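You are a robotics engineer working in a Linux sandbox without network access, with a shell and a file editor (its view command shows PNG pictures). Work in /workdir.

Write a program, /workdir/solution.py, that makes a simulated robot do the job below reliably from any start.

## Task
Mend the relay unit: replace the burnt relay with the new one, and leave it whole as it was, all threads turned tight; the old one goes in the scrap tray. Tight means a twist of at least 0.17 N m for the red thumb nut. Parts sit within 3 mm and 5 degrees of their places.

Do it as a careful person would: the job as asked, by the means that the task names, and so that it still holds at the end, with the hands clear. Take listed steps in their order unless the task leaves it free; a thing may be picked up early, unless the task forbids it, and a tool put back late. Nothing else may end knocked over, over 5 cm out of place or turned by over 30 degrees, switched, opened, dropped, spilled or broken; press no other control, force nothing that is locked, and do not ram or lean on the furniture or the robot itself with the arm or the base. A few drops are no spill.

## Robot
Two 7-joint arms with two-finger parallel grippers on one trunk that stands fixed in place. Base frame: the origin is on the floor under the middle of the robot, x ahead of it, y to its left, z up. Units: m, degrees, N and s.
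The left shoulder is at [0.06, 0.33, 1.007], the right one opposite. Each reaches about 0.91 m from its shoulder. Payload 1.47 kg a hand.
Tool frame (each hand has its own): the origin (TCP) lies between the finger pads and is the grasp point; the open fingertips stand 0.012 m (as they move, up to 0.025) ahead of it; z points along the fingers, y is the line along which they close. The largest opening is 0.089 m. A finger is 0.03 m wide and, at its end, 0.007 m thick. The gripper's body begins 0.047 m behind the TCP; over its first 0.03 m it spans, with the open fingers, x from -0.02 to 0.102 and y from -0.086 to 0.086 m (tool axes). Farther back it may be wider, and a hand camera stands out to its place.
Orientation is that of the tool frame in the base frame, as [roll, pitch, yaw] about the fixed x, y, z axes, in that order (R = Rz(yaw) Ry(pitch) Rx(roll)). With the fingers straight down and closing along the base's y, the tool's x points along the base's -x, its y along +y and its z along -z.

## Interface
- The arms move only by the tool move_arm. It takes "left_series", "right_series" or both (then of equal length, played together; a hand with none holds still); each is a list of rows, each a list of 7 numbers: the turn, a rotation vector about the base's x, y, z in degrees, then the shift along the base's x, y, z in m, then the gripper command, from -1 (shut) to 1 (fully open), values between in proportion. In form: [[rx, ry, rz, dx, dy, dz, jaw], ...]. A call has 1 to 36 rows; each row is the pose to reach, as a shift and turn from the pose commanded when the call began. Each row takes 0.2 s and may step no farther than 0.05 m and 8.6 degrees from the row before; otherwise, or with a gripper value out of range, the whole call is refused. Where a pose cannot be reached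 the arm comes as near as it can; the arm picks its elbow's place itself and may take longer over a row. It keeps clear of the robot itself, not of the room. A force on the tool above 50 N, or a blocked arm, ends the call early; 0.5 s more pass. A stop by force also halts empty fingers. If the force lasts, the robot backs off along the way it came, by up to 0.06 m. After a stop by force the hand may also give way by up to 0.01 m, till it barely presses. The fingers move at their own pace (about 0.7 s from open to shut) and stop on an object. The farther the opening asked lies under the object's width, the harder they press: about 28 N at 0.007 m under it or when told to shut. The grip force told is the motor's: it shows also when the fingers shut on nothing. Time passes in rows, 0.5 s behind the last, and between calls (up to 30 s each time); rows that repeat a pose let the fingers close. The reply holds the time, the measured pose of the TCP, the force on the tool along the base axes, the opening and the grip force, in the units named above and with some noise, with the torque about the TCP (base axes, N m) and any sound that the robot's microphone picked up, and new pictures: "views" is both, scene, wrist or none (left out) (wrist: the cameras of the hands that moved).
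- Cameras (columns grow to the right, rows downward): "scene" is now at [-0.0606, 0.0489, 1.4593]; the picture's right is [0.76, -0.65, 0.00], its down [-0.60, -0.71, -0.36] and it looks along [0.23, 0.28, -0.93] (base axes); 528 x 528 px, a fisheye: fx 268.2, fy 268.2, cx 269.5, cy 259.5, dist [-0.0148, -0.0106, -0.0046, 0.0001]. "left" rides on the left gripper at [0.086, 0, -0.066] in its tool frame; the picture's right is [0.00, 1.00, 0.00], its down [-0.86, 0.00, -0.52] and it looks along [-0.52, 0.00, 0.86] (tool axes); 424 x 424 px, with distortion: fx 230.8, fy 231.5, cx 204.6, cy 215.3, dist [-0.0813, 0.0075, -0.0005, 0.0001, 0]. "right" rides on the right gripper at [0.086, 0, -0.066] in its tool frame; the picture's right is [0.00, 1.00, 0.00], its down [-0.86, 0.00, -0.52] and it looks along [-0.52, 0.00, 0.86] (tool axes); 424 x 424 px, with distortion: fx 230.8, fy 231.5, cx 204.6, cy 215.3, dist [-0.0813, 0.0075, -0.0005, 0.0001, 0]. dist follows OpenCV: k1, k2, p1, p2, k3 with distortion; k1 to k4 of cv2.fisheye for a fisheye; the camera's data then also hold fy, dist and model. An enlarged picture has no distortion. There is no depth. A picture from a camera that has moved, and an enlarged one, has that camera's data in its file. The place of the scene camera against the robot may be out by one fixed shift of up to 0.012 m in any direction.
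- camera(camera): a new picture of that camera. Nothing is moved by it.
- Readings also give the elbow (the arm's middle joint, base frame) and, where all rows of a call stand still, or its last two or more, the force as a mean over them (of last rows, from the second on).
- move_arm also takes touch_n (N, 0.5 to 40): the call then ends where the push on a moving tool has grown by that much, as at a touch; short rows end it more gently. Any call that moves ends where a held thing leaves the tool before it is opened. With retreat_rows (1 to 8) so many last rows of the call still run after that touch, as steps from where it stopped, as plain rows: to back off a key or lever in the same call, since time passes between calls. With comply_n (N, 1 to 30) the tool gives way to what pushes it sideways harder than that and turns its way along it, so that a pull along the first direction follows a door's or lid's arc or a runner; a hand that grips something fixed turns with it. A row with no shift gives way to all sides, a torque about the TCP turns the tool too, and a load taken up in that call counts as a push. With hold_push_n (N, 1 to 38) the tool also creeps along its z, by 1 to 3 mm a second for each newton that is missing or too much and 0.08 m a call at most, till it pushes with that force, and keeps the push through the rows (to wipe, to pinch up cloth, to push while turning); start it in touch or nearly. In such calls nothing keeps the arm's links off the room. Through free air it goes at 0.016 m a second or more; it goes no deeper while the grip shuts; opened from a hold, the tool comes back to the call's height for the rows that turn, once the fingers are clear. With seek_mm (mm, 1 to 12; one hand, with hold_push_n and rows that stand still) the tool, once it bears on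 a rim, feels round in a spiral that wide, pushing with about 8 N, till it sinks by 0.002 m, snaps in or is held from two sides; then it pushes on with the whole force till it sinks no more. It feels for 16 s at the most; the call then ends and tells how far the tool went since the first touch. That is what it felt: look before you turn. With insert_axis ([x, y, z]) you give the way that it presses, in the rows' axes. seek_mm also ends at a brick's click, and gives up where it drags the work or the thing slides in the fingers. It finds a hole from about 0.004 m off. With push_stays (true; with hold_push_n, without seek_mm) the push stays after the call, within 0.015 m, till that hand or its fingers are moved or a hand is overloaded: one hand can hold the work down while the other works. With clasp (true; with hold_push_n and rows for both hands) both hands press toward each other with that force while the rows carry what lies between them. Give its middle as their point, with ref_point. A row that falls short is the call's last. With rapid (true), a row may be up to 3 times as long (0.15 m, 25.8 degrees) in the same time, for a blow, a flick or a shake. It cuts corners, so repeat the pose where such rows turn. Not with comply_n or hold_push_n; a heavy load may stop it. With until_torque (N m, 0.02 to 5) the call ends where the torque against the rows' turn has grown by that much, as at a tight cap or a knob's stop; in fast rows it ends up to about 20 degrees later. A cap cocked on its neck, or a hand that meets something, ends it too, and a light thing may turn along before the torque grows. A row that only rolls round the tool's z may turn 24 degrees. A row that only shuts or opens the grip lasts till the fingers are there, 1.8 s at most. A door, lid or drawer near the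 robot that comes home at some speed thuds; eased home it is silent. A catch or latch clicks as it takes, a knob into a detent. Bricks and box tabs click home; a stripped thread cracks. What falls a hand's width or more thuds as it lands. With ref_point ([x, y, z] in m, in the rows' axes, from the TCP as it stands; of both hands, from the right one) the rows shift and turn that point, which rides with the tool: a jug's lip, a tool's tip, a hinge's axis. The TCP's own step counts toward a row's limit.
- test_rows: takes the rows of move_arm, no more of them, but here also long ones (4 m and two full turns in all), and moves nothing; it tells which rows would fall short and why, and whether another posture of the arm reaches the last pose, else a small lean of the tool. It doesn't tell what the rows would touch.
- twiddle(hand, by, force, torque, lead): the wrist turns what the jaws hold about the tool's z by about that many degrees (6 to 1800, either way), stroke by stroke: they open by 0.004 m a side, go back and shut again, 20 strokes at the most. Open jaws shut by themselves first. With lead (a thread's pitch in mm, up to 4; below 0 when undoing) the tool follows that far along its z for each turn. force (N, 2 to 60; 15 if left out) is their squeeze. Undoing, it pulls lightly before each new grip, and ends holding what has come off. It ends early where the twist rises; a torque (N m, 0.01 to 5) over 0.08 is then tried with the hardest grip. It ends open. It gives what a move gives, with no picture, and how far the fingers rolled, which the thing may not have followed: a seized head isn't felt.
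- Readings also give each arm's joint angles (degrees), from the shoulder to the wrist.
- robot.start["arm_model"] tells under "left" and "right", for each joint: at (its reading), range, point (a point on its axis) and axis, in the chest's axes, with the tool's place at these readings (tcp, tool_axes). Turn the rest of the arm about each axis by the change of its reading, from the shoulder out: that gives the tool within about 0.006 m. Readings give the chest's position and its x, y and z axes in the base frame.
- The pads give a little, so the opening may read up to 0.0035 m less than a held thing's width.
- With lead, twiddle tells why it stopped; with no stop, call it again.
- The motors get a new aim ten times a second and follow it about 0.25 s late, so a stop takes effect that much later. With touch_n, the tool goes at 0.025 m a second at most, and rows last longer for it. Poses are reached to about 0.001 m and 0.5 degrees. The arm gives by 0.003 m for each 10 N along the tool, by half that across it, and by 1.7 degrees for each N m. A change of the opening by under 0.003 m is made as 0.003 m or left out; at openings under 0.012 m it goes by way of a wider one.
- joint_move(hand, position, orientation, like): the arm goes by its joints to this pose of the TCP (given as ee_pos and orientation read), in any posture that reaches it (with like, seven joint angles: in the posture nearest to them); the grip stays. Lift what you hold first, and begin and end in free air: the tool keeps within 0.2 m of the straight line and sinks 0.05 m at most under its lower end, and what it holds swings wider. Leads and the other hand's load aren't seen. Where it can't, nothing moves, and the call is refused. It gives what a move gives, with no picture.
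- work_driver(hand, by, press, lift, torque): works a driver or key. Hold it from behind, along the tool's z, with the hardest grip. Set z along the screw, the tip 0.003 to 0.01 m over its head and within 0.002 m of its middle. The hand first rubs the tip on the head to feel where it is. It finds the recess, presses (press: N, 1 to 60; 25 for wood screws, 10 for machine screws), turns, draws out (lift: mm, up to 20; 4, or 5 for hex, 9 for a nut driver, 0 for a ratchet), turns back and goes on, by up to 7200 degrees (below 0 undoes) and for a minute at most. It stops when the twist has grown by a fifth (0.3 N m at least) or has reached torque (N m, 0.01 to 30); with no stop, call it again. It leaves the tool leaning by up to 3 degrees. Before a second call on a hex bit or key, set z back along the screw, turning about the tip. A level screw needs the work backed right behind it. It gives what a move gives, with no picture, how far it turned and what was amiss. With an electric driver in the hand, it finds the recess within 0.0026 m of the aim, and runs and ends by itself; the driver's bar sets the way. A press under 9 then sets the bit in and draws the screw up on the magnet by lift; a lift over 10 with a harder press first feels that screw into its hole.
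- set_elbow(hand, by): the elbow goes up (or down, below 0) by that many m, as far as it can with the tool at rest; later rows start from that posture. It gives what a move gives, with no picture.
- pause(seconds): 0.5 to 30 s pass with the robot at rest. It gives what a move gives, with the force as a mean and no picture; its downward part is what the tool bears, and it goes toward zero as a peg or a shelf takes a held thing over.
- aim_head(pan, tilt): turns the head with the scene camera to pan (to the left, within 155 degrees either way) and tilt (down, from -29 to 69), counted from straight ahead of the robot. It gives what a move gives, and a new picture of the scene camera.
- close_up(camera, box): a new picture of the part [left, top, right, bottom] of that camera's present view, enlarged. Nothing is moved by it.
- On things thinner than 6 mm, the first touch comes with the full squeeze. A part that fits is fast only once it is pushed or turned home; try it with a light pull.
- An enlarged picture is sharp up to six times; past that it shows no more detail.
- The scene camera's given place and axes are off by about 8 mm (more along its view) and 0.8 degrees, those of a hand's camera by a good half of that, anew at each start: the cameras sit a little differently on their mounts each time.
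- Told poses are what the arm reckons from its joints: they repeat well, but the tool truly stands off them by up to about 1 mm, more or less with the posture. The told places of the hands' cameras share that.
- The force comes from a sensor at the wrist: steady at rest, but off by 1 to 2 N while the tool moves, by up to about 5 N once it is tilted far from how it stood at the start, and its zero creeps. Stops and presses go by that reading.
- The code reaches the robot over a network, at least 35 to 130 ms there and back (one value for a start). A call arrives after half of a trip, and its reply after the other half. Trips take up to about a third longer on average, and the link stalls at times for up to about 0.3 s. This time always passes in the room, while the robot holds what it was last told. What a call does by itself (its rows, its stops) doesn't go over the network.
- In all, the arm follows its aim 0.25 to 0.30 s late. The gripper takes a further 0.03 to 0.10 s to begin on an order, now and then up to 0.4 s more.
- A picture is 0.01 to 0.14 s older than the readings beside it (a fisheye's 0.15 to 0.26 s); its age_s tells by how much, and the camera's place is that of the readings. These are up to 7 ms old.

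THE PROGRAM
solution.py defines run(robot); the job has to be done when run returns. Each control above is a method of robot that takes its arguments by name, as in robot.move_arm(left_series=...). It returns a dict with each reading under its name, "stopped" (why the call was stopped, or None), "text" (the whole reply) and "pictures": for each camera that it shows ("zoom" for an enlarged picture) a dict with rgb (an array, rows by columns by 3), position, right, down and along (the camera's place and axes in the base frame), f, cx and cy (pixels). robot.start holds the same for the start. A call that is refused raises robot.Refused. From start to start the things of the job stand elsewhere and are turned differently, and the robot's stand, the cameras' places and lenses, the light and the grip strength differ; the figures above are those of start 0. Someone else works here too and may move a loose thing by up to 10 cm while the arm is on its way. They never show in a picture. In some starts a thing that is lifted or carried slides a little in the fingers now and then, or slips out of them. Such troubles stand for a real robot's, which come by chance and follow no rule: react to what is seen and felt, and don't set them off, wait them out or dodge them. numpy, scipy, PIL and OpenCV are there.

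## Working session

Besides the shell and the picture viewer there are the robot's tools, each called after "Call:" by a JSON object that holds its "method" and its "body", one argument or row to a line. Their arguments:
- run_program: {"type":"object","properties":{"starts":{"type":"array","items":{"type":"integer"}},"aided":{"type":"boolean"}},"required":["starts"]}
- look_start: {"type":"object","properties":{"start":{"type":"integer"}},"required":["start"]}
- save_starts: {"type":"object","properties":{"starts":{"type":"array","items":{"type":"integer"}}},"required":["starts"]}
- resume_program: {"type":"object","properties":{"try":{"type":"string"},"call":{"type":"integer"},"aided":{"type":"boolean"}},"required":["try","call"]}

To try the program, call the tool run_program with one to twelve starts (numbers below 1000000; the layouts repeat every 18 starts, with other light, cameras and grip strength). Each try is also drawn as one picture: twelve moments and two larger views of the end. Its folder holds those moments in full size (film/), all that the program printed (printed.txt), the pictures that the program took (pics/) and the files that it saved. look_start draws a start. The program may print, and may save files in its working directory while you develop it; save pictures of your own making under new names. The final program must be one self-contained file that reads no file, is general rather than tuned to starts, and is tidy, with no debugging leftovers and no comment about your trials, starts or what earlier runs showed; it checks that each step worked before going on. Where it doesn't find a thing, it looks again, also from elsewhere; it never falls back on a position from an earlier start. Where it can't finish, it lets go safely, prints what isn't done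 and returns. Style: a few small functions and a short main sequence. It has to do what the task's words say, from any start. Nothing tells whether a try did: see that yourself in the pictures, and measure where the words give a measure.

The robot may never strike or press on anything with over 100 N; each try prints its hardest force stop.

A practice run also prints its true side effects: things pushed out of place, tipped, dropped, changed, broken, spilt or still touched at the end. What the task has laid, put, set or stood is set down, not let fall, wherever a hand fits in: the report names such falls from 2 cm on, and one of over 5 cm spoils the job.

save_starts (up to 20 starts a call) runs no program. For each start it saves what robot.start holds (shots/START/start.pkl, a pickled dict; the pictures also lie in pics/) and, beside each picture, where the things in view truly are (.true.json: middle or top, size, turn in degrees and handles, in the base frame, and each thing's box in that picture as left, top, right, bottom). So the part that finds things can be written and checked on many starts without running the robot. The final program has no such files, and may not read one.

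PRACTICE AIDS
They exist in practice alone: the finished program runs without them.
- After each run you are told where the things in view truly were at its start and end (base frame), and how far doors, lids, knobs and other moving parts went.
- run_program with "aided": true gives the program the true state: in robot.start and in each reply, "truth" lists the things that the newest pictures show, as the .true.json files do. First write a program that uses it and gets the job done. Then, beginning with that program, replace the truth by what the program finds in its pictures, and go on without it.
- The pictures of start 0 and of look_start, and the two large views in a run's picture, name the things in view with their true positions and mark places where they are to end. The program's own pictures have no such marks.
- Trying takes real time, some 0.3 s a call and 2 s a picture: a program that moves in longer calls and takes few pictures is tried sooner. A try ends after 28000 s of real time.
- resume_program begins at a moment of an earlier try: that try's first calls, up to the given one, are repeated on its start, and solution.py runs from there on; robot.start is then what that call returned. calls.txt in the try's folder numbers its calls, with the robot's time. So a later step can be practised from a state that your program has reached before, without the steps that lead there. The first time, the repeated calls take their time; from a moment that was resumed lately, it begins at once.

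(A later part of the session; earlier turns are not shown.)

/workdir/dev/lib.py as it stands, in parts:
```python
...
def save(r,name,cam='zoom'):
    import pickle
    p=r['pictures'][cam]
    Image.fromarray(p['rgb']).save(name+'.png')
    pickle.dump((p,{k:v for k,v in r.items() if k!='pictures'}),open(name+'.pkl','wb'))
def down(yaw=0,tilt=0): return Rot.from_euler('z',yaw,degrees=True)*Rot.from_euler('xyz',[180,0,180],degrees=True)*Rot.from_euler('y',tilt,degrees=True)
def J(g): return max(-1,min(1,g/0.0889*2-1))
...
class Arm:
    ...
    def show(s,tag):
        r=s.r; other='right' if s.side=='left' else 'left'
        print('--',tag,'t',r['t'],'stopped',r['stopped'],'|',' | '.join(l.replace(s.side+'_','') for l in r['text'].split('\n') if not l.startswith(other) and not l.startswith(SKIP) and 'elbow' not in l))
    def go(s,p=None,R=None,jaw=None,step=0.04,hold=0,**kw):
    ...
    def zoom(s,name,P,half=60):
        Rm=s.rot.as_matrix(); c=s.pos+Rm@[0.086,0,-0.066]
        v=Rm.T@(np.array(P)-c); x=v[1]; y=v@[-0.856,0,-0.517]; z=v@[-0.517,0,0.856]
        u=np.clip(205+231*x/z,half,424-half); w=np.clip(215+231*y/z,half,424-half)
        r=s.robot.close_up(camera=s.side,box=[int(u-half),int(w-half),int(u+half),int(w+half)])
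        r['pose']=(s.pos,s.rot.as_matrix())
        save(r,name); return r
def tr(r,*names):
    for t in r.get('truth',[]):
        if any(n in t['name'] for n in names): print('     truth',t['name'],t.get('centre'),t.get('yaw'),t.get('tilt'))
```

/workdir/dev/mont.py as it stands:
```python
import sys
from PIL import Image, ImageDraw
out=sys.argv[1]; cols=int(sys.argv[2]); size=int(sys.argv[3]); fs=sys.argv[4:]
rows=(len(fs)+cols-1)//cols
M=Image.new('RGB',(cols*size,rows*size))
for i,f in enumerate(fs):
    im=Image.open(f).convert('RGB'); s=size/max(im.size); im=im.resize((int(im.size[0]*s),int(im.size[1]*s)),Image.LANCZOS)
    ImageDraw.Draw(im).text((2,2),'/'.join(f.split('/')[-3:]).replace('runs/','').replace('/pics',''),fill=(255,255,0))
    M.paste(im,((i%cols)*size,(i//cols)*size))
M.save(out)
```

```bash
cd /workdir; sed 's/stopped in row \([0-9]*\) (left hand): the force on the tool changed[^|]*/TOUCH\1 /g' runs/003_start0/printed.txt | cut -c1-420; d=runs/003_start0; ls $d/*.png;  python3 dev/mont.py dev/m.png 4 400 $d/nut0a.png $d/nut0b0.png $d/nut0b3.png $d/nut0c.png $d/nut0d.png $d/nut1a.png $d/nut1c.png $d/nut1d.png
```

```text
-- above t 6.1 stopped None | ee_pos: [0.4503, 0.05, 0.8997] | orientation: [-179.8, 0.0, 90.2] | contact_force: [0.4, 0.1, -0.2] | wrist_torque: [0.0, 0.04, 0.0] | finger_gap: 0.0888 | grasp_force: 0.1 | joint angles: [-72.8, -25.2, 102.0, 119.3, 29.3, 58.8, 104.4] | left joints allow a turn about the tool's z of: [290.0, -90.0]
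-- touch 0.089 t 11.4 stopped TOUCH14 | ee_pos: [0.4505, 0.0499, 0.7528] | orientation: [-179.9, 0.1, 90.1] | contact_force: [-0.3, 0.2, 0.9] | wrist_torque: [-0.05, -0.02, 0.0] | finger_gap: 0.0888 | grasp_force: 0.2 | joint angles: [-90.4, -39.7, 125.1, 122.8, 49.5, 43.6, 91.9] | left joints allow a turn about the tool's z of: [300.0, -90.0] | TOUCH14 
-- pause t 12.5 stopped None | ee_pos: [0.4505, 0.0499, 0.7528] | orientation: [-179.9, 0.1, 90.1] | contact_force: [0.1, 0.4, 0.8] | mean force: [-0.03, 0.24, 0.71] | wrist_torque: [-0.04, 0.0, 0.01] | finger_gap: 0.0888 | grasp_force: 0.0 | joint angles: [-90.4, -39.6, 125.1, 122.8, 49.5, 43.6, 91.8]
-- touch 0.07 t 16.4 stopped TOUCH10 | ee_pos: [0.4497, 0.0502, 0.7593] | orientation: [-179.9, 0.1, 90.1] | contact_force: [-0.1, -0.3, -0.1] | wrist_torque: [0.03, 0.0, 0.0] | finger_gap: 0.0699 | grasp_force: 0.0 | joint angles: [-89.2, -39.2, 123.6, 123.0, 49.0, 44.4, 92.1] | left joints allow a turn about the tool's z of: [300.0, -90.0] | TOUCH10 
-- pause t 17.5 stopped None | ee_pos: [0.4497, 0.0502, 0.7594] | orientation: [-179.9, 0.1, 90.1] | contact_force: [0.0, -0.2, -0.3] | mean force: [0.01, -0.11, -0.09] | wrist_torque: [0.03, -0.01, 0.0] | finger_gap: 0.0699 | grasp_force: 0.1 | joint angles: [-89.2, -39.2, 123.6, 123.0, 49.0, 44.4, 92.1]
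-- touch 0.052 t 21.1 stopped TOUCH8 | ee_pos: [0.4498, 0.05, 0.763] | orientation: [-179.9, 0.1, 90.1] | contact_force: [0.1, -0.1, 0.0] | wrist_torque: [0.0, 0.02, 0.0] | finger_gap: 0.0521 | grasp_force: 0.0 | joint angles: [-88.5, -39.1, 122.7, 123.0, 48.8, 44.9, 92.3] | left joints allow a turn about the tool's z of: [300.0, -90.0] | TOUCH8 
-- pause t 22.1 stopped None | ee_pos: [0.4498, 0.05, 0.7631] | orientation: [-179.9, 0.1, 90.1] | contact_force: [0.0, 0.0, -0.2] | mean force: [0.11, 0.03, -0.13] | wrist_torque: [0.0, -0.02, 0.0] | finger_gap: 0.0521 | grasp_force: 0.1 | joint angles: [-88.5, -39.1, 122.7, 123.0, 48.9, 44.9, 92.3]
-- touch 0.04 t 25.6 stopped TOUCH8 | ee_pos: [0.4501, 0.0494, 0.7647] | orientation: [-179.9, 0.1, 90.1] | contact_force: [0.0, 0.0, 0.4] | wrist_torque: [-0.02, 0.03, 0.0] | finger_gap: 0.04 | grasp_force: 0.2 | joint angles: [-88.1, -39.2, 122.2, 122.8, 48.9, 45.3, 92.3] | left joints allow a turn about the tool's z of: [300.0, -90.0] | TOUCH8 
-- pause t 26.7 stopped None | ee_pos: [0.4501, 0.0495, 0.7647] | orientation: [-179.9, 0.1, 90.1] | contact_force: [-0.1, 0.1, 0.0] | mean force: [0.02, -0.21, 0.2] | wrist_torque: [-0.04, -0.01, 0.0] | finger_gap: 0.04 | grasp_force: 0.0 | joint angles: [-88.2, -39.2, 122.3, 122.9, 49.0, 45.3, 92.2]
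-- touch 0.028 t 30.0 stopped TOUCH7 | ee_pos: [0.4501, 0.0497, 0.7655] | orientation: [-179.9, 0.1, 90.1] | contact_force: [-0.1, 0.4, -0.1] | wrist_torque: [-0.03, 0.02, 0.01] | finger_gap: 0.0281 | grasp_force: 0.1 | joint angles: [-87.8, -39.3, 121.9, 122.9, 49.1, 45.5, 92.2] | left joints allow a turn about the tool's z of: [300.0, -90.0] | TOUCH7 
-- pause t 31.0 stopped None | ee_pos: [0.4494, 0.0509, 0.7655] | orientation: [-179.9, 0.1, 90.1] | contact_force: [-0.3, 0.3, -0.3] | mean force: [-0.21, 0.17, -0.21] | wrist_torque: [-0.04, -0.05, 0.0] | finger_gap: 0.0281 | grasp_force: 0.1 | joint angles: [-87.8, -39.2, 121.8, 123.1, 49.1, 45.5, 92.1]
-- touch 0.02 t 34.3 stopped TOUCH7 | ee_pos: [0.4502, 0.0496, 0.7658] | orientation: [-179.9, 0.1, 90.1] | contact_force: [-0.1, 0.1, 0.2] | wrist_torque: [-0.04, -0.01, -0.01] | finger_gap: 0.02 | grasp_force: 0.0 | joint angles: [-87.7, -39.5, 121.6, 122.8, 49.3, 45.7, 92.0] | left joints allow a turn about the tool's z of: [300.0, -90.0] | TOUCH7 
-- pause t 35.3 stopped None | ee_pos: [0.4502, 0.0497, 0.7658] | orientation: [-179.9, 0.1, 90.1] | contact_force: [-0.1, 0.2, -0.2] | mean force: [-0.02, 0.07, -0.12] | wrist_torque: [-0.03, 0.0, 0.0] | finger_gap: 0.02 | grasp_force: 0.0 | joint angles: [-87.7, -39.5, 121.6, 122.8, 49.3, 45.7, 92.0]
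-- touch 0.0 t 38.7 stopped TOUCH7 | ee_pos: [0.45, 0.0494, 0.7649] | orientation: [-179.9, 0.1, 90.1] | contact_force: [0.1, -0.4, 0.1] | wrist_torque: [0.05, 0.03, 0.0] | finger_gap: 0.0 | grasp_force: 22.3 | joint angles: [-87.5, -39.8, 121.5, 122.8, 49.6, 45.8, 91.9] | left joints allow a turn about the tool's z of: [300.0, -90.0] | TOUCH7 
-- pause t 39.8 stopped None | ee_pos: [0.45, 0.0495, 0.7649] | orientation: [-179.9, 0.1, 90.1] | contact_force: [0.0, -0.4, -0.1] | mean force: [0.04, -0.21, 0.0] | wrist_torque: [0.06, 0.0, 0.0] | finger_gap: 0.0 | grasp_force: 22.0 | joint angles: [-87.6, -39.7, 121.6, 122.8, 49.7, 45.8, 91.8]
-- at nut t 43.4 stopped None | ee_pos: [0.5999, 0.0836, 0.8324] | orientation: [179.9, -0.3, 89.8] | contact_force: [0.1, 0.0, -0.3] | wrist_torque: [0.01, 0.0, 0.0] | finger_gap: 0.04 | grasp_force: 0.1 | joint angles: [-111.8, -48.8, 122.1, 93.1, 44.7, 64.1, 88.2] | left joints allow a turn about the tool's z of: [280.0, -90.0]
-- twiddle t 116.6 stopped None | ee_pos: [0.5999, 0.0832, 0.8353] | orientation: [-179.9, 0.3, 159.8] | contact_force: [0.1, -0.1, 0.1] | mean force: [0.09, -0.06, 0.04] | wrist_torque: [0.02, 0.02, 0.0] | finger_gap: 0.0356 | grasp_force: 0.1 | joint angles: [-103.4, -68.7, 98.9, 91.1, 68.9, 81.2, 148.6] | fingers rolled: -970.0 | strokes: 6
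     truth red thumb nut [0.6, 0.217, 0.814] -90.0 0
     truth red thumb nut [0.6, 0.083, 0.816] 160.0 0
-- twiddle t 187.6 stopped None | ee_pos: [0.6007, 0.0828, 0.8373] | orientation: [179.3, 0.5, 159.7] | contact_force: [-0.2, 0.2, -0.1] | mean force: [-0.17, 0.05, -0.11] | wrist_torque: [-0.04, -0.03, -0.01] | finger_gap: 0.0356 | grasp_force: 0.1 | joint angles: [-102.9, -69.4, 98.1, 91.1, 69.1, 81.3, 148.7] | fingers rolled: -900.0 | strokes: 6
     truth red thumb nut [0.6, 0.217, 0.814] -90.0 0
     truth red thumb nut [0.6, 0.083, 0.818] -20.0 0
-- twiddle t 217.3 stopped it has come off its thread and is still held | ee_pos: [0.6003, 0.0823, 0.8431] | orientation: [179.2, 0.0, 159.8] | contact_force: [0.2, -0.1, -0.5] | wrist_torque: [0.01, 0.03, 0.0] | finger_gap: 0.0235 | grasp_force: 28.0 | joint angles: [-103.2, -69.1, 97.7, 90.3, 68.2, 82.3, 149.3] | fingers rolled: -360.0 | strokes: 3 | stopped: it has come off its thread and is still held
     truth red thumb nut [0.6, 0.217, 0.814] -90.0 0
     truth red thumb nut [0.6, 0.082, 0.823] -20.0 1
-- lift t 218.3 stopped None | ee_pos: [0.6003, 0.0825, 0.8735] | orientation: [179.2, -0.1, 159.9] | contact_force: [0.5, -0.2, -0.4] | wrist_torque: [0.03, 0.07, 0.0] | finger_gap: 0.0235 | grasp_force: 28.0 | joint angles: [-103.3, -66.9, 95.7, 88.6, 66.0, 85.0, 150.1] | left joints allow a turn about the tool's z of: [350.0, -20.0]
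-- set t 224.4 stopped TOUCH9 | ee_pos: [0.5, 0.0007, 0.7667] | orientation: [180.0, 0.0, 90.3] | contact_force: [0.1, -0.1, 0.0] | wrist_torque: [0.02, -0.01, 0.0] | finger_gap: 0.0235 | grasp_force: 28.0 | joint angles: [-86.4, -65.1, 108.0, 104.3, 68.6, 67.9, 87.8] | left joints allow a turn about the tool's z of: [300.0, -90.0] | TOUCH9 
     truth red thumb nut [0.6, 0.217, 0.814] -90.0 0
     truth red thumb nut [0.5, 0.0, 0.747] -90.0 0
-- at nut t 230.1 stopped None | ee_pos: [0.5997, 0.2167, 0.8326] | orientation: [-179.9, 0.0, 89.7] | contact_force: [0.2, 0.1, -0.1] | wrist_torque: [-0.02, 0.04, 0.0] | finger_gap: 0.0397 | grasp_force: 0.1 | joint angles: [-110.3, -57.6, 104.1, 103.0, 59.8, 71.3, 65.6] | left joints allow a turn about the tool's z of: [270.0, -110.0]
-- twiddle t 304.0 stopped None | ee_pos: [0.6004, 0.2173, 0.8352] | orientation: [-179.7, 0.7, 179.8] | contact_force: [-0.1, -0.1, -0.5] | mean force: [0.18, -0.11, -0.32] | wrist_torque: [0.01, -0.01, -0.01] | finger_gap: 0.0356 | grasp_force: 0.1 | joint angles: [-108.2, -66.6, 96.5, 102.9, 68.9, 78.7, 152.1] | fingers rolled: -990.0 | strokes: 7
     truth red thumb nut [0.6, 0.217, 0.816] 180.0 0
     truth red thumb nut [0.5, 0.0, 0.747] -90.0 0
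-- twiddle t 375.8 stopped None | ee_pos: [0.6003, 0.2172, 0.8381] | orientation: [179.9, 0.7, 179.7] | contact_force: [0.4, 0.4, -0.4] | mean force: [0.25, 0.18, -0.33] | wrist_torque: [-0.06, 0.06, 0.0] | finger_gap: 0.0356 | grasp_force: 0.0 | joint angles: [-107.9, -66.3, 96.3, 102.9, 68.1, 78.5, 152.3] | fingers rolled: -900.0 | strokes: 6
     truth red thumb nut [0.6, 0.217, 0.818] -1.0 0
     truth red thumb nut [0.5, 0.0, 0.747] -90.0 0
-- twiddle t 405.5 stopped it has come off its thread and is still held | ee_pos: [0.6004, 0.2164, 0.8445] | orientation: [179.4, 0.7, 179.4] | contact_force: [0.3, 0.1, -0.7] | wrist_torque: [-0.02, 0.05, 0.0] | finger_gap: 0.0235 | grasp_force: 27.6 | joint angles: [-107.7, -66.1, 95.7, 102.4, 67.3, 79.1, 152.6] | fingers rolled: -360.0 | strokes: 3 | stopped: it has come off its thread and is still held
     truth red thumb nut [0.6, 0.216, 0.825] -1.0 1
     truth red thumb nut [0.5, 0.0, 0.747] -90.0 0
-- lift t 406.4 stopped None | ee_pos: [0.5997, 0.2161, 0.8743] | orientation: [179.4, 0.6, 179.4] | contact_force: [0.3, 0.0, -0.6] | wrist_torque: [0.0, 0.05, -0.01] | finger_gap: 0.0235 | grasp_force: 27.8 | joint angles: [-107.3, -64.1, 93.1, 101.1, 64.7, 81.6, 153.4] | left joints allow a turn about the tool's z of: [360.0, -20.0]
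-- set t 413.1 stopped TOUCH9 | ee_pos: [0.4498, 0.0001, 0.7665] | orientation: [-180.0, -0.1, 90.0] | contact_force: [0.4, -0.1, -0.3] | wrist_torque: [0.0, 0.04, -0.01] | finger_gap: 0.0235 | grasp_force: 27.6 | joint angles: [-77.3, -60.8, 107.4, 113.8, 67.7, 64.2, 88.7] | left joints allow a turn about the tool's z of: [300.0, -90.0] | TOUCH9 
     truth red thumb nut [0.45, 0.0, 0.747] -90.0 0
     truth red thumb nut [0.5, 0.0, 0.747] -90.0 0
runs/003_start0/film.png
runs/003_start0/nut0a.png
runs/003_start0/nut0b0.png
runs/003_start0/nut0b1.png
runs/003_start0/nut0b2.png
runs/003_start0/nut0c.png
runs/003_start0/nut0d.png
runs/003_start0/nut1a.png
runs/003_start0/nut1b0.png
runs/003_start0/nut1b1.png
runs/003_start0/nut1b2.png
runs/003_start0/nut1c.png
runs/003_start0/nut1d.pngTraceback (most recent call last):
  File "/workdir/dev/mont.py", line 7, in <module>
    im=Image.open(f).convert('RGB'); s=size/max(im.size); im=im.resize((int(im.size[0]*s),int(im.size[1]*s)),Image.LANCZOS)
       ~~~~~~~~~~^^^
    fp = builtins.open(filename, "rb")
FileNotFoundError: [Errno 2] No such file or directory: 'runs/003_start0/nut0b3.png'
```

View /workdir/dev/m.png

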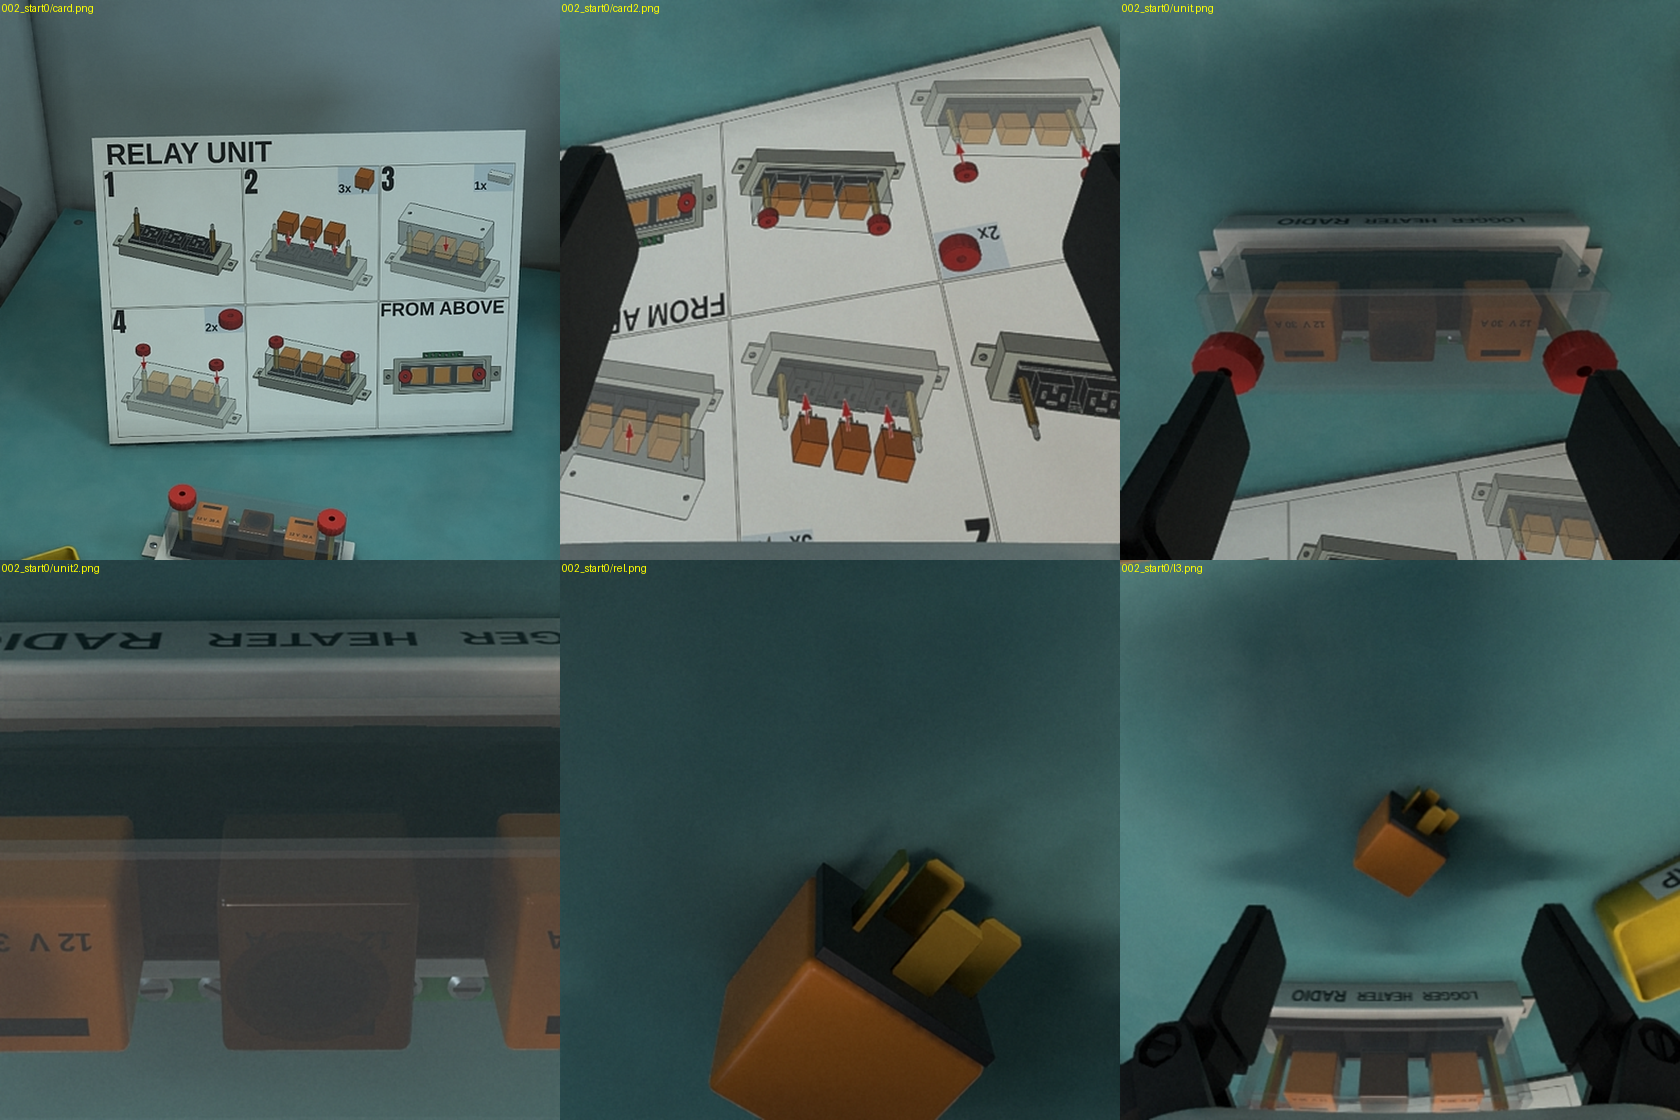

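```bash
cd /workdir; d=runs/003_start0;  python3 dev/mont.py dev/m.png 4 400 $d/nut0a.png $d/nut0b0.png $d/nut0b2.png $d/nut0c.png $d/nut0d.png $d/nut1a.png $d/nut1c.png $d/nut1d.png; ls -l --time-style=full-iso $d/solution.py $d/film.png solution.py; tail -5 $d/calls.txt
```

```text
-rw-r--r-- 1 agent agent 961715 1970-01-01 00:00:00.000000000 +0000 runs/003_start0/film.png
-rw-r--r-- 1 agent agent   3583 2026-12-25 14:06:21.695999372 +0000 runs/003_start0/solution.py
-rw-r--r-- 1 agent agent   3583 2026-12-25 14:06:03.950434541 +0000 solution.py
55 410.8 s move_arm
56 413.1 s move_arm
57 414.7 s move_arm
58 415.8 s move_arm
59 415.9 s close_up
```

View /workdir/dev/m.png

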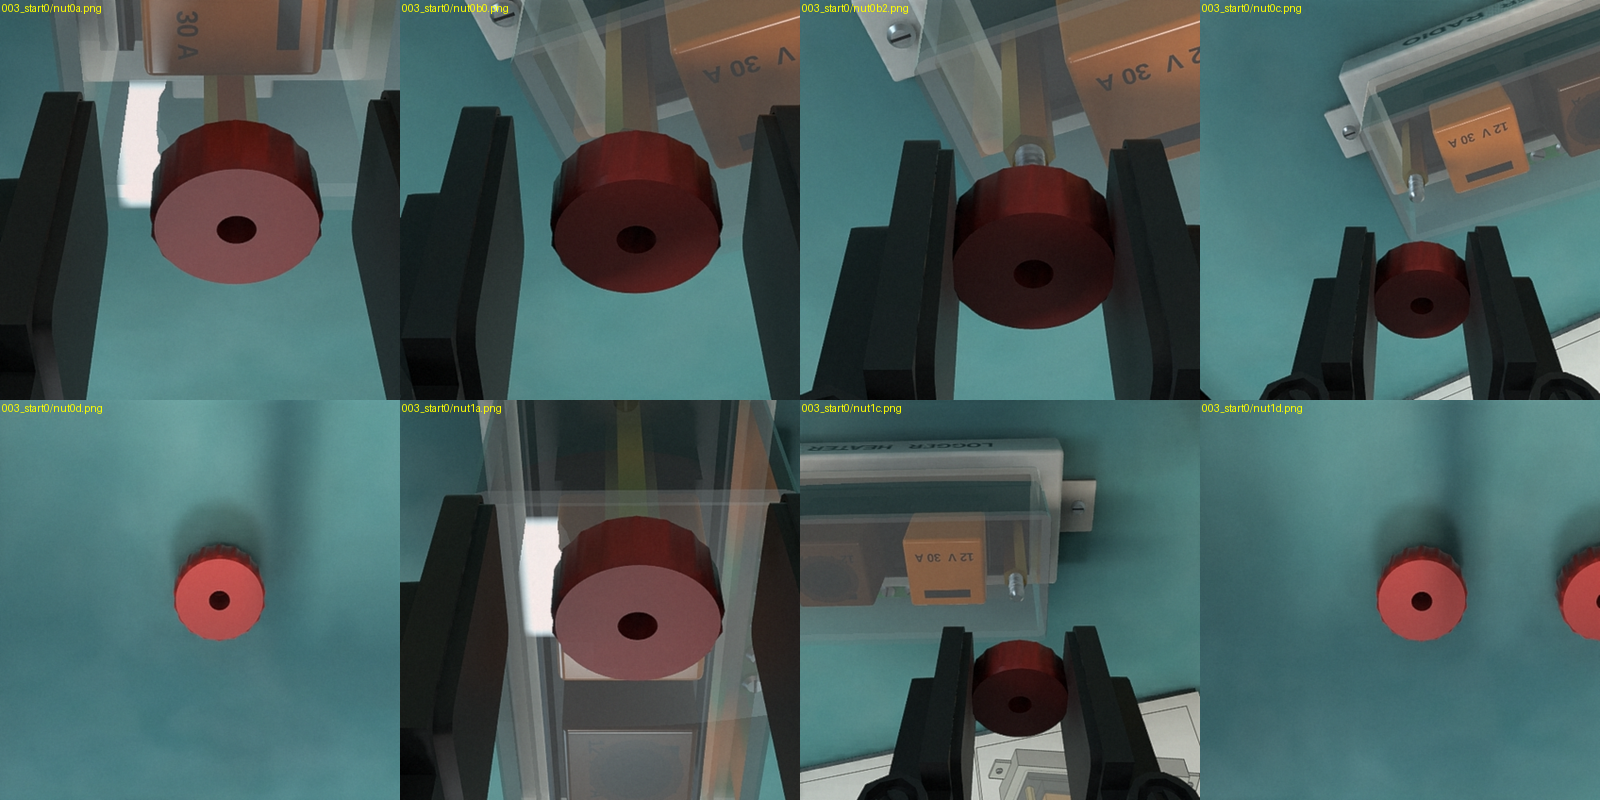

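```bash
cd /workdir; cat > dev/geo.py <<'EOF'
import numpy as np, cv2, pickle
def project(p,P):
    P=np.asarray(P,float); v=(P-p['position'])@np.array([p['right'],p['down'],p['along']]).T
    z=np.maximum(v[...,2],1e-4); x=v[...,0]/z; y=v[...,1]/z; r2=x*x+y*y
    if p.get('model')=='fisheye':
        k=p['dist']; r=np.sqrt(r2)+1e-12; t=np.arctan(r); s=t*(1+k[0]*t**2+k[1]*t**4+k[2]*t**6+k[3]*t**8)/r; x,y=x*s,y*s
    elif 'dist' in p:
        k=p['dist']; r2=np.minimum(r2,3); s=1+k[0]*r2+k[1]*r2**2+k[4]*r2**3
        x,y=x*s+2*k[2]*x*y+k[3]*(r2+2*x*x),y*s+k[2]*(r2+2*y*y)+2*k[3]*x*y
    return np.stack([p['f']*x+p['cx'],p.get('fy',p['f'])*y+p['cy']],-1)
def ortho(p,x0,x1,y0,y1,z,res):
    X,Y=np.meshgrid(np.arange(x1,x0,-res),np.arange(y1,y0,-res),indexing='ij')
    uv=project(p,np.stack([X,Y,np.full_like(X,z)],-1)).astype(np.float32)
    return cv2.remap(p['rgb'],uv[...,0],uv[...,1],cv2.INTER_LINEAR)
EOF
cd dev; python3 -c "
from geo import *
import json
from PIL import Image
ims=[]
for i in range(18):
    s=pickle.load(open(f'../shots/{i}/start.pkl','rb'))
    t=json.load(open(f'../shots/{i}/pics/000_scene.true.json'))['things'][0]['centre']
    im=ortho(s['pictures']['scene'],t[0]-0.4,t[0]+0.3,t[1]-0.35,t[1]+0.5,0.74,0.0025)
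    for k in range(-3,5):
        cv2.line(im,(0,int((0.3-k*0.1)/0.0025)),(6,int((0.3-k*0.1)/0.0025)),(255,0,0)); cv2.line(im,(int((0.5-k*0.1)/0.0025),0),(int((0.5-k*0.1)/0.0025),6),(255,0,0))
    cv2.putText(im,f'{i} {t[0]} {t[1]}',(5,270),0,0.5,(255,255,0))
    ims.append(im[:280,:340])
ims+=[ims[0]*0]*2
Image.fromarray(np.vstack([np.hstack(ims[r*5:r*5+5]) for r in range(4)])).save('m.png')
"
```

```text
(no output)
```

View /workdir/dev/m.png

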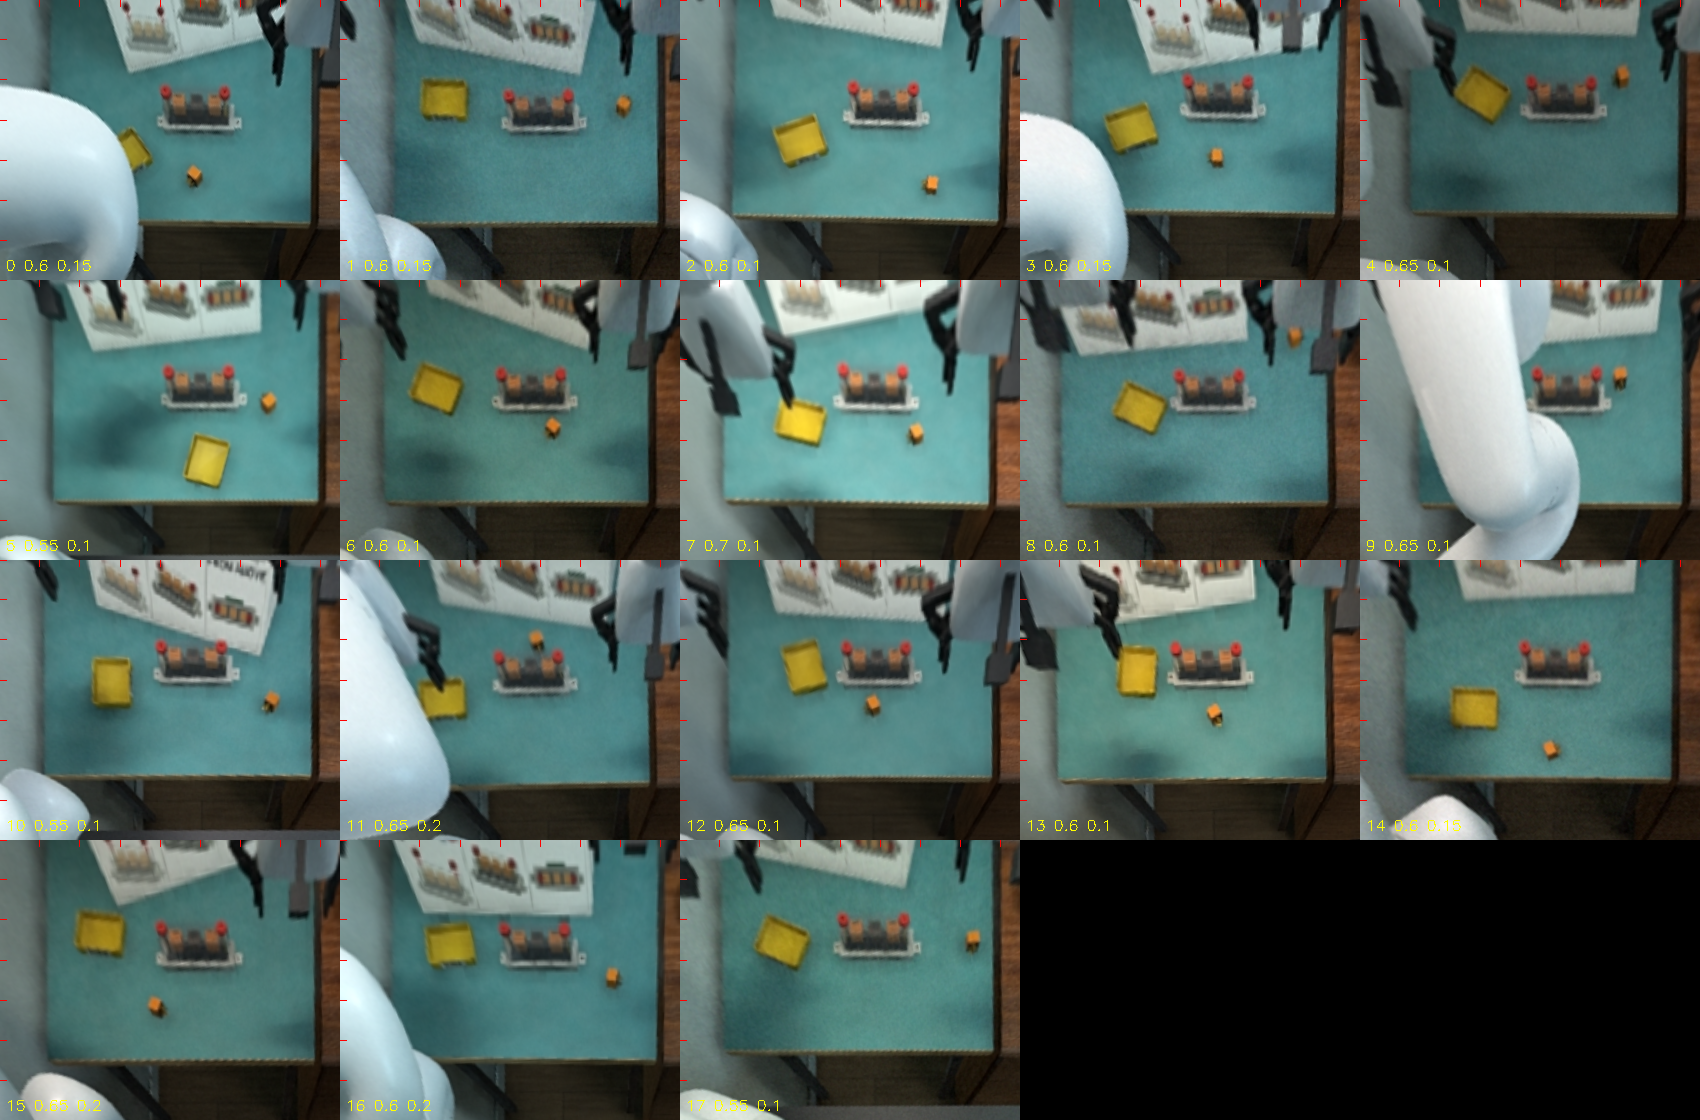

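```bash
cd /workdir; cat > dev/kin.py <<'EOF'
import numpy as np, pickle
from scipy.spatial.transform import Rotation as Rot
class Kin:
    def __init__(s,m,chest):
        s.at=np.array(m['at']); s.rng=np.array(m['range']); s.pt=np.array(m['point'])+chest; s.ax=np.array(m['axis']); s.ax/=np.linalg.norm(s.ax,axis=1)[:,None]
        s.tcp=np.array(m['tcp'])+chest; s.R0=Rot.from_matrix(np.array(m['tool_axes']).T).as_matrix()
    def fk(s,q):
        R=np.eye(3); t=np.zeros(3); P=[];A=[]
        for i in range(7):
            P.append(R@s.pt[i]+t); A.append(R@s.ax[i])
            Ri=Rot.from_rotvec(s.ax[i]*np.radians(q[i]-s.at[i])).as_matrix()
            t=t+R@(s.pt[i]-Ri@s.pt[i]); R=R@Ri
        return R@s.tcp+t,R@s.R0,np.array(P),np.array(A)
    def ik(s,q,p,R,it=60):
        q=np.array(q,float)
        for _ in range(it):
            x,M,P,A=s.fk(q); e=np.r_[p-x,0.2*Rot.from_matrix(R@M.T).as_rotvec()]
            if np.linalg.norm(e)<2e-4: break
            Jm=np.vstack([np.cross(A,x-P).T,0.2*A.T])
            dq=np.degrees(Jm.T@np.linalg.solve(Jm@Jm.T+1e-4*np.eye(6),e)); dq*=min(1,10/np.abs(dq).max())
            q=np.clip(q+dq,s.rng[:,0],s.rng[:,1])
        return q,np.linalg.norm(e)
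if __name__=='__main__':
    import sys; sys.path.insert(0,'.'); from lib import down
    for i in range(18):
        s=pickle.load(open(f'../shots/{i}/start.pkl','rb')); print(i,s['left_joint angles'],s['right_joint angles'],s['left_orientation'])
    s=pickle.load(open('../shots/0/start.pkl','rb')); K=Kin(s['arm_model']['left'],s['chest position'])
    print(K.fk([-77.3, -60.8, 107.4, 113.8, 67.7, 64.2, 88.7])[:3])
    for p in [(0.7,0.033,0.835),(0.7,0.033,0.9),(0.7,0.1,0.79),(0.719,-0.038,0.77),(0.739,0.189,0.77),(0.702,0.439,0.78)]:
        print(p,K.ik(K.at,np.array(p),down(-90).as_matrix(),200))
EOF
cd dev; python3 kin.py; cd ..
cat dev/lib.py > solution.py; cat >> solution.py <<'EOF'
def run(robot):
    L=Arm(robot,'left'); L.jaw=J(0.045)
    # cover
    L.go([0.6,0.15,0.87],down(-90),jaw=J(0.072)); L.zoom('cov0',[0.6,0.15,0.8],170)
    L.go([0.6,0.15,0.808]); L.go(jaw=-1); L.show('cover grip'); L.zoom('cov1',[0.6,0.19,0.807],130)
    L.go([0.6,0.15,0.875],step=0.01); L.show('lift'); L.zoom('cov2',[0.6,0.19,0.874],130)
    L.go([0.52,0.09,0.875]); L.go([0.52,0.09,0.80]); L.zoom('cov3',[0.52,0.13,0.80],130)
    L.go([0.52,0.09,0.78],step=0.002,touch_n=2); L.show('set')
    L.go(jaw=J(0.072),hold=1);L.zoom('cov4',[0.52,0.13,0.787],130)
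    L.go([0.52,0.09,0.88]); r=L.zoom('cov5',[0.52,0.09,0.77],150); tr(r,'cover')
    # burnt relay
    L.go([0.6,0.15,0.87],jaw=J(0.045)); L.zoom('old0',[0.6,0.15,0.8],120)
    L.go([0.6,0.15,0.805]); L.go(jaw=-1); L.show('relay grip'); L.zoom('old1',[0.6,0.15,0.79],70)
    for k in range(8):
        L.go(L.p+[0,0,0.003],step=0.001); L.show('pull')
    r=L.zoom('old2',[0.6,0.15,0.81],70); tr(r,'burnt')
    L.go([0.6,0.15,0.87]); L.go([0.502,0.334,0.87]);L.go([0.502,0.334,0.80])
    L.go([0.502,0.334,0.77],step=0.002,touch_n=1.5); L.show('set')
    L.go(jaw=J(0.045),hold=1); L.go([0.502,0.334,0.87]); r=L.zoom('old3',[0.502,0.334,0.76],100); tr(r,'burnt')
    L.go([0.6,0.15,0.87],jaw=1); L.go([0.6,0.15,0.84]); L.zoom('sock',[0.6,0.15,0.775],50)
    L.go([0.6,0.15,0.87],down(-180,-25));  L.show('x'); L.zoom('sock2',[0.6,0.15,0.775],50)
    L.go([0.6,0.15,0.87],down(-90))
    L.go([0.448,0.162,0.87]); L.show('end')
EOF
```

```text
0 [-77.8, -31.2, 55.0, 105.9, 25.1, 92.9, 154.2] [35.7, -10.2, 3.9, 112.4, 0.7, 77.7, -140.6] [-180.0, 0.0, 180.0]
1 [-81.2, -18.8, 58.3, 109.9, 16.2, 80.6, 153.0] [37.4, -11.2, 1.4, 106.2, 0.3, 84.9, -141.3] [180.0, 0.0, -180.0]
2 [-87.1, -12.4, 72.4, 105.5, 12.0, 78.7, 162.5] [30.7, -5.6, -0.8, 112.6, -0.1, 72.9, -150.2] [-179.9, -0.1, -179.9]
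3 [-84.4, -27.7, 60.0, 110.9, 23.8, 84.3, 150.0] [29.3, 8.7, 11.3, 94.0, -1.7, 77.4, -139.2] [-180.0, 0.0, -180.0]
4 [-56.6, -25.1, 50.0, 121.9, 19.6, 75.7, 165.6] [22.0, -3.7, 3.7, 108.9, 0.2, 74.8, -154.3] [-180.0, 0.0, -180.0]
5 [47.7, -10.8, -32.9, 119.4, -6.2, 69.8, -162.7] [83.4, -16.7, -50.3, 116.9, -13.2, 74.4, -142.1] [-180.0, 0.0, -180.0]
6 [-52.0, -29.5, 43.2, 122.8, 19.8, 80.1, 163.7] [27.2, -1.5, 5.3, 109.7, 0.2, 71.9, -147.6] [179.8, 0.0, 179.9]
7 [25.8, -15.7, -14.4, 125.2, -4.0, 69.9, -166.7] [43.1, -13.1, -4.8, 106.4, -1.1, 86.7, -141.4] [-179.9, 0.2, 180.0]
8 [25.5, -21.8, -6.2, 116.2, -2.3, 85.4, -160.1] [36.5, -11.1, 2.5, 107.6, 0.3, 83.5, -141.1] [-180.0, 0.0, -180.0]
9 [69.8, 60.5, -121.3, 105.6, 51.3, 107.7, 129.5] [83.3, -18.3, -49.8, 115.4, -14.3, 77.0, -141.7] [180.0, 0.0, 179.9]
10 [-55.9, -32.1, 45.8, 122.6, 22.7, 81.8, 161.7] [41.1, -7.4, -11.7, 114.1, -1.6, 73.2, -150.0] [-180.0, 0.0, 180.0]
11 [-58.8, -37.5, 42.5, 127.5, 24.4, 82.6, 154.1] [28.0, 4.5, 9.0, 103.9, -0.7, 71.6, -142.8] [179.9, 0.0, -179.8]
12 [-48.1, -25.6, 35.0, 122.7, 14.8, 79.2, 161.2] [37.1, -12.0, 1.5, 110.6, 0.3, 81.3, -141.5] [-179.9, 0.0, 179.8]
13 [19.1, -26.9, -3.9, 128.7, -1.8, 78.2, -164.0] [46.8, -14.9, -8.7, 109.5, -2.2, 85.4, -141.2] [180.0, 0.0, 180.0]
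14 [-36.1, -16.3, 22.8, 122.9, 6.6, 72.3, 163.9] [26.4, 3.6, 9.4, 88.4, -0.6, 88.1, -144.2] [-180.0, 0.0, -180.0]
15 [-68.6, -17.7, 35.5, 107.0, 10.2, 87.5, 145.0] [25.6, 7.1, 13.7, 96.7, -1.7, 76.4, -140.3] [179.9, 0.1, 179.9]
16 [-86.1, -24.3, 57.7, 108.2, 20.5, 85.7, 147.5] [27.1, 7.7, 12.6, 88.4, -1.7, 84.1, -140.3] [-179.9, 0.0, 179.9]
17 [20.7, -22.0, -14.1, 129.1, -5.5, 72.4, -170.7] [45.1, -15.8, -7.4, 113.8, -2.0, 81.9, -141.7] [-180.0, 0.0, -180.0]
(array([4.49425691e-01, 2.71071997e-05, 7.66601012e-01]), array([[-9.27678615e-04,  9.99999446e-01, -4.97962336e-04],
       [ 9.99999391e-01,  9.27976112e-04,  5.97530833e-04],
       [ 5.97992599e-04, -4.97407716e-04, -9.99999697e-01]]), array([[ 5.99000000e-02,  3.30100000e-01,  1.00700000e+00],
       [ 5.99000000e-02,  3.30100000e-01,  1.00700000e+00],
       [ 3.70436828e-03,  8.05901148e-02,  1.14991465e+00],
       [ 5.08345779e-02,  6.21116810e-02,  1.13625373e+00],
       [ 3.73616786e-01, -1.93676256e-03,  1.01346084e+00],
       [ 3.73616786e-01, -1.93676256e-03,  1.01346084e+00],
       [ 4.49505146e-01, -6.23984291e-05,  9.16400997e-01]]))
(0.7, 0.033, 0.835) (array([-139.22473676,  -65.35825635,  139.97416364,   45.85922797,
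         36.71738894,   77.92051697,  102.6098223 ]), np.float64(5.3249683591407063e-05))
(0.7, 0.033, 0.9) (array([-143.27329727,  -65.10606419,  138.93121935,   33.67763859,
         36.60365491,   88.32218144,  105.35041452]), np.float64(0.00010186306659966801))
(0.7, 0.1, 0.79) (array([-138.51104684,  -60.80900867,  140.98412898,   63.78712915,
         36.71152342,   66.84935817,   93.58765929]), np.float64(2.231582720229464e-05))
(0.719, -0.038, 0.77) (array([-149.74597163,  -76.56595558,  175.        ,   28.10604647,
          4.03532119,   72.5772482 ,  118.22363155]), np.float64(0.022451061457766132))
(0.739, 0.189, 0.77) (array([-149.73907841,  -65.39414023,  143.13065029,   57.10802228,
         36.23251517,   67.37316107,   87.17714115]), np.float64(3.611306304547944e-05))
(0.702, 0.439, 0.78) (array([-163.83469931,  -55.36651472,  141.18155247,   76.3834975 ,
         36.26181991,   60.70261797,   61.84919771]), np.float64(7.589661599793683e-05))
```

Call:
{"method": "resume_program", "body": {
  "try": "runs/003_start0",
  "call": 58,
  "aided": true
}}

```text
start 0: the program ran to its end; ended at 467 s after 43 calls; force stops 0; side effects: none; picture: runs/004_start0/film.png
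truly, at the start (base frame, m): clear relay cover middle [0.6, 0.15, 0.783], turned -90.0 degrees; relay middle [0.6, 0.192, 0.782], turned -90.0 degrees; relay middle [0.448, 0.162, 0.754], turned 144.0 degrees; relay middle [0.6, 0.108, 0.782], turned -90.0 degrees; red thumb nut middle [0.6, 0.217, 0.814], turned -90.0 degrees; red thumb nut middle [0.6, 0.083, 0.814], turned -90.0 degrees; burnt relay middle [0.6, 0.15, 0.782], turned -90.0 degrees; switcher scrap top [0.502, 0.334, 0.744], turned -55.0 degrees; scrap tray middle [0.502, 0.334, 0.751], turned -55.0 degrees
truly, at the end (base frame, m): clear relay cover middle [0.521, 0.091, 0.764], turned -90.0 degrees; relay middle [0.6, 0.192, 0.782], turned -90.0 degrees; relay middle [0.448, 0.162, 0.754], turned 144.0 degrees; relay middle [0.6, 0.108, 0.782], turned -90.0 degrees; red thumb nut middle [0.45, 0.0, 0.747], turned -90.0 degrees; red thumb nut middle [0.5, 0.0, 0.747], turned -90.0 degrees; burnt relay middle [0.502, 0.334, 0.762], turned -90.0 degrees; switcher scrap top [0.502, 0.334, 0.744], turned -55.0 degrees; scrap tray middle [0.502, 0.334, 0.751], turned -55.0 degrees; wing nut middle [0.702, -0.27, 0.784], turned -90.0 degrees; relay unit leaflet middle [0.871, 0.153, 0.873], turned -74.0 degrees; steel parts dish middle [0.72, -0.27, 0.781], turned -90.0 degrees; nut middle [0.738, -0.25, 0.778], turned -80.0 degrees
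truly, parts that move: top left desk drawer slides from 0 (shut) to 330 (open) mm: 0 at the start, 0 to 0 on the way, 0 at the end
 a turn about the tool's z of: [280.0, -100.0]
-- pull t 444.3 stopped None | ee_pos: [0.5992, 0.15, 0.8226] | orientation: [-179.9, -0.1, 90.1] | contact_force: [0.1, 0.0, -1.0] | wrist_torque: [0.01, 0.0, -0.01] | finger_gap: 0.0281 | grasp_force: 28.1 | joint angles: [-107.6, -58.2, 107.7, 99.0, 59.2, 70.4, 74.0] | left joints allow a turn about the tool's z of: [280.0, -100.0]
-- pull t 445.6 stopped None | ee_pos: [0.5991, 0.1501, 0.8258] | orientation: [-179.9, -0.1, 90.1] | contact_force: [-0.2, -0.2, -0.4] | wrist_torque: [0.03, -0.03, -0.01] | finger_gap: 0.0281 | grasp_force: 27.7 | joint angles: [-107.5, -57.9, 107.4, 98.9, 58.9, 70.6, 74.1] | left joints allow a turn about the tool's z of: [280.0, -100.0]
-- pull t 447.0 stopped None | ee_pos: [0.5994, 0.1494, 0.8289] | orientation: [-179.9, -0.1, 90.1] | contact_force: [0.2, 0.1, -0.8] | wrist_torque: [-0.01, 0.03, 0.0] | finger_gap: 0.0281 | grasp_force: 27.7 | joint angles: [-107.5, -57.8, 107.2, 98.7, 58.7, 71.0, 74.4] | left joints allow a turn about the tool's z of: [280.0, -100.0]
     truth burnt relay [0.599, 0.149, 0.806] -90.0 0
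-- set t 453.4 stopped stopped in row 10 (left hand): the force on the tool changed by as much as was asked; the commanded pose now lies on the row's line, as far along as the tool got | ee_pos: [0.5018, 0.3342, 0.7853] | orientation: [-179.8, -0.1, 90.1] | contact_force: [0.4, 0.3, -0.5] | wrist_torque: [-0.01, 0.05, 0.0] | finger_gap: 0.0281 | grasp_force: 27.8 | joint angles: [-106.7, -49.3, 103.1, 129.4, 61.7, 56.9, 47.5] | left joints allow a turn about the tool's z of: [250.0, -130.0] | stopped in row 10 (left hand): the force on the tool changed by as much as was asked; the commanded pose now lies on the row's line, as far along as the tool got
     truth burnt relay [0.502, 0.334, 0.762] -90.0 0
-- x t 462.7 stopped None | ee_pos: [0.6007, 0.1497, 0.8708] | orientation: [180.0, 24.9, 0.0] | contact_force: [0.2, -0.1, 0.0] | wrist_torque: [0.02, 0.02, -0.01] | finger_gap: 0.0888 | grasp_force: 0.0 | joint angles: [-138.5, -58.1, 128.1, 59.8, 41.8, 104.1, -2.4] | left joints allow a turn about the tool's z of: [180.0, -180.0]
-- end t 467.2 stopped None | ee_pos: [0.4471, 0.1618, 0.8698] | orientation: [179.9, 0.1, 89.9] | contact_force: [-0.1, 0.0, -0.1] | wrist_torque: [0.01, 0.0, 0.0] | finger_gap: 0.0888 | grasp_force: 0.0 | joint angles: [-69.9, -47.7, 84.5, 131.4, 53.2, 66.8, 74.2] | left joints allow a turn about the tool's z of: [280.0, -110.0]
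```

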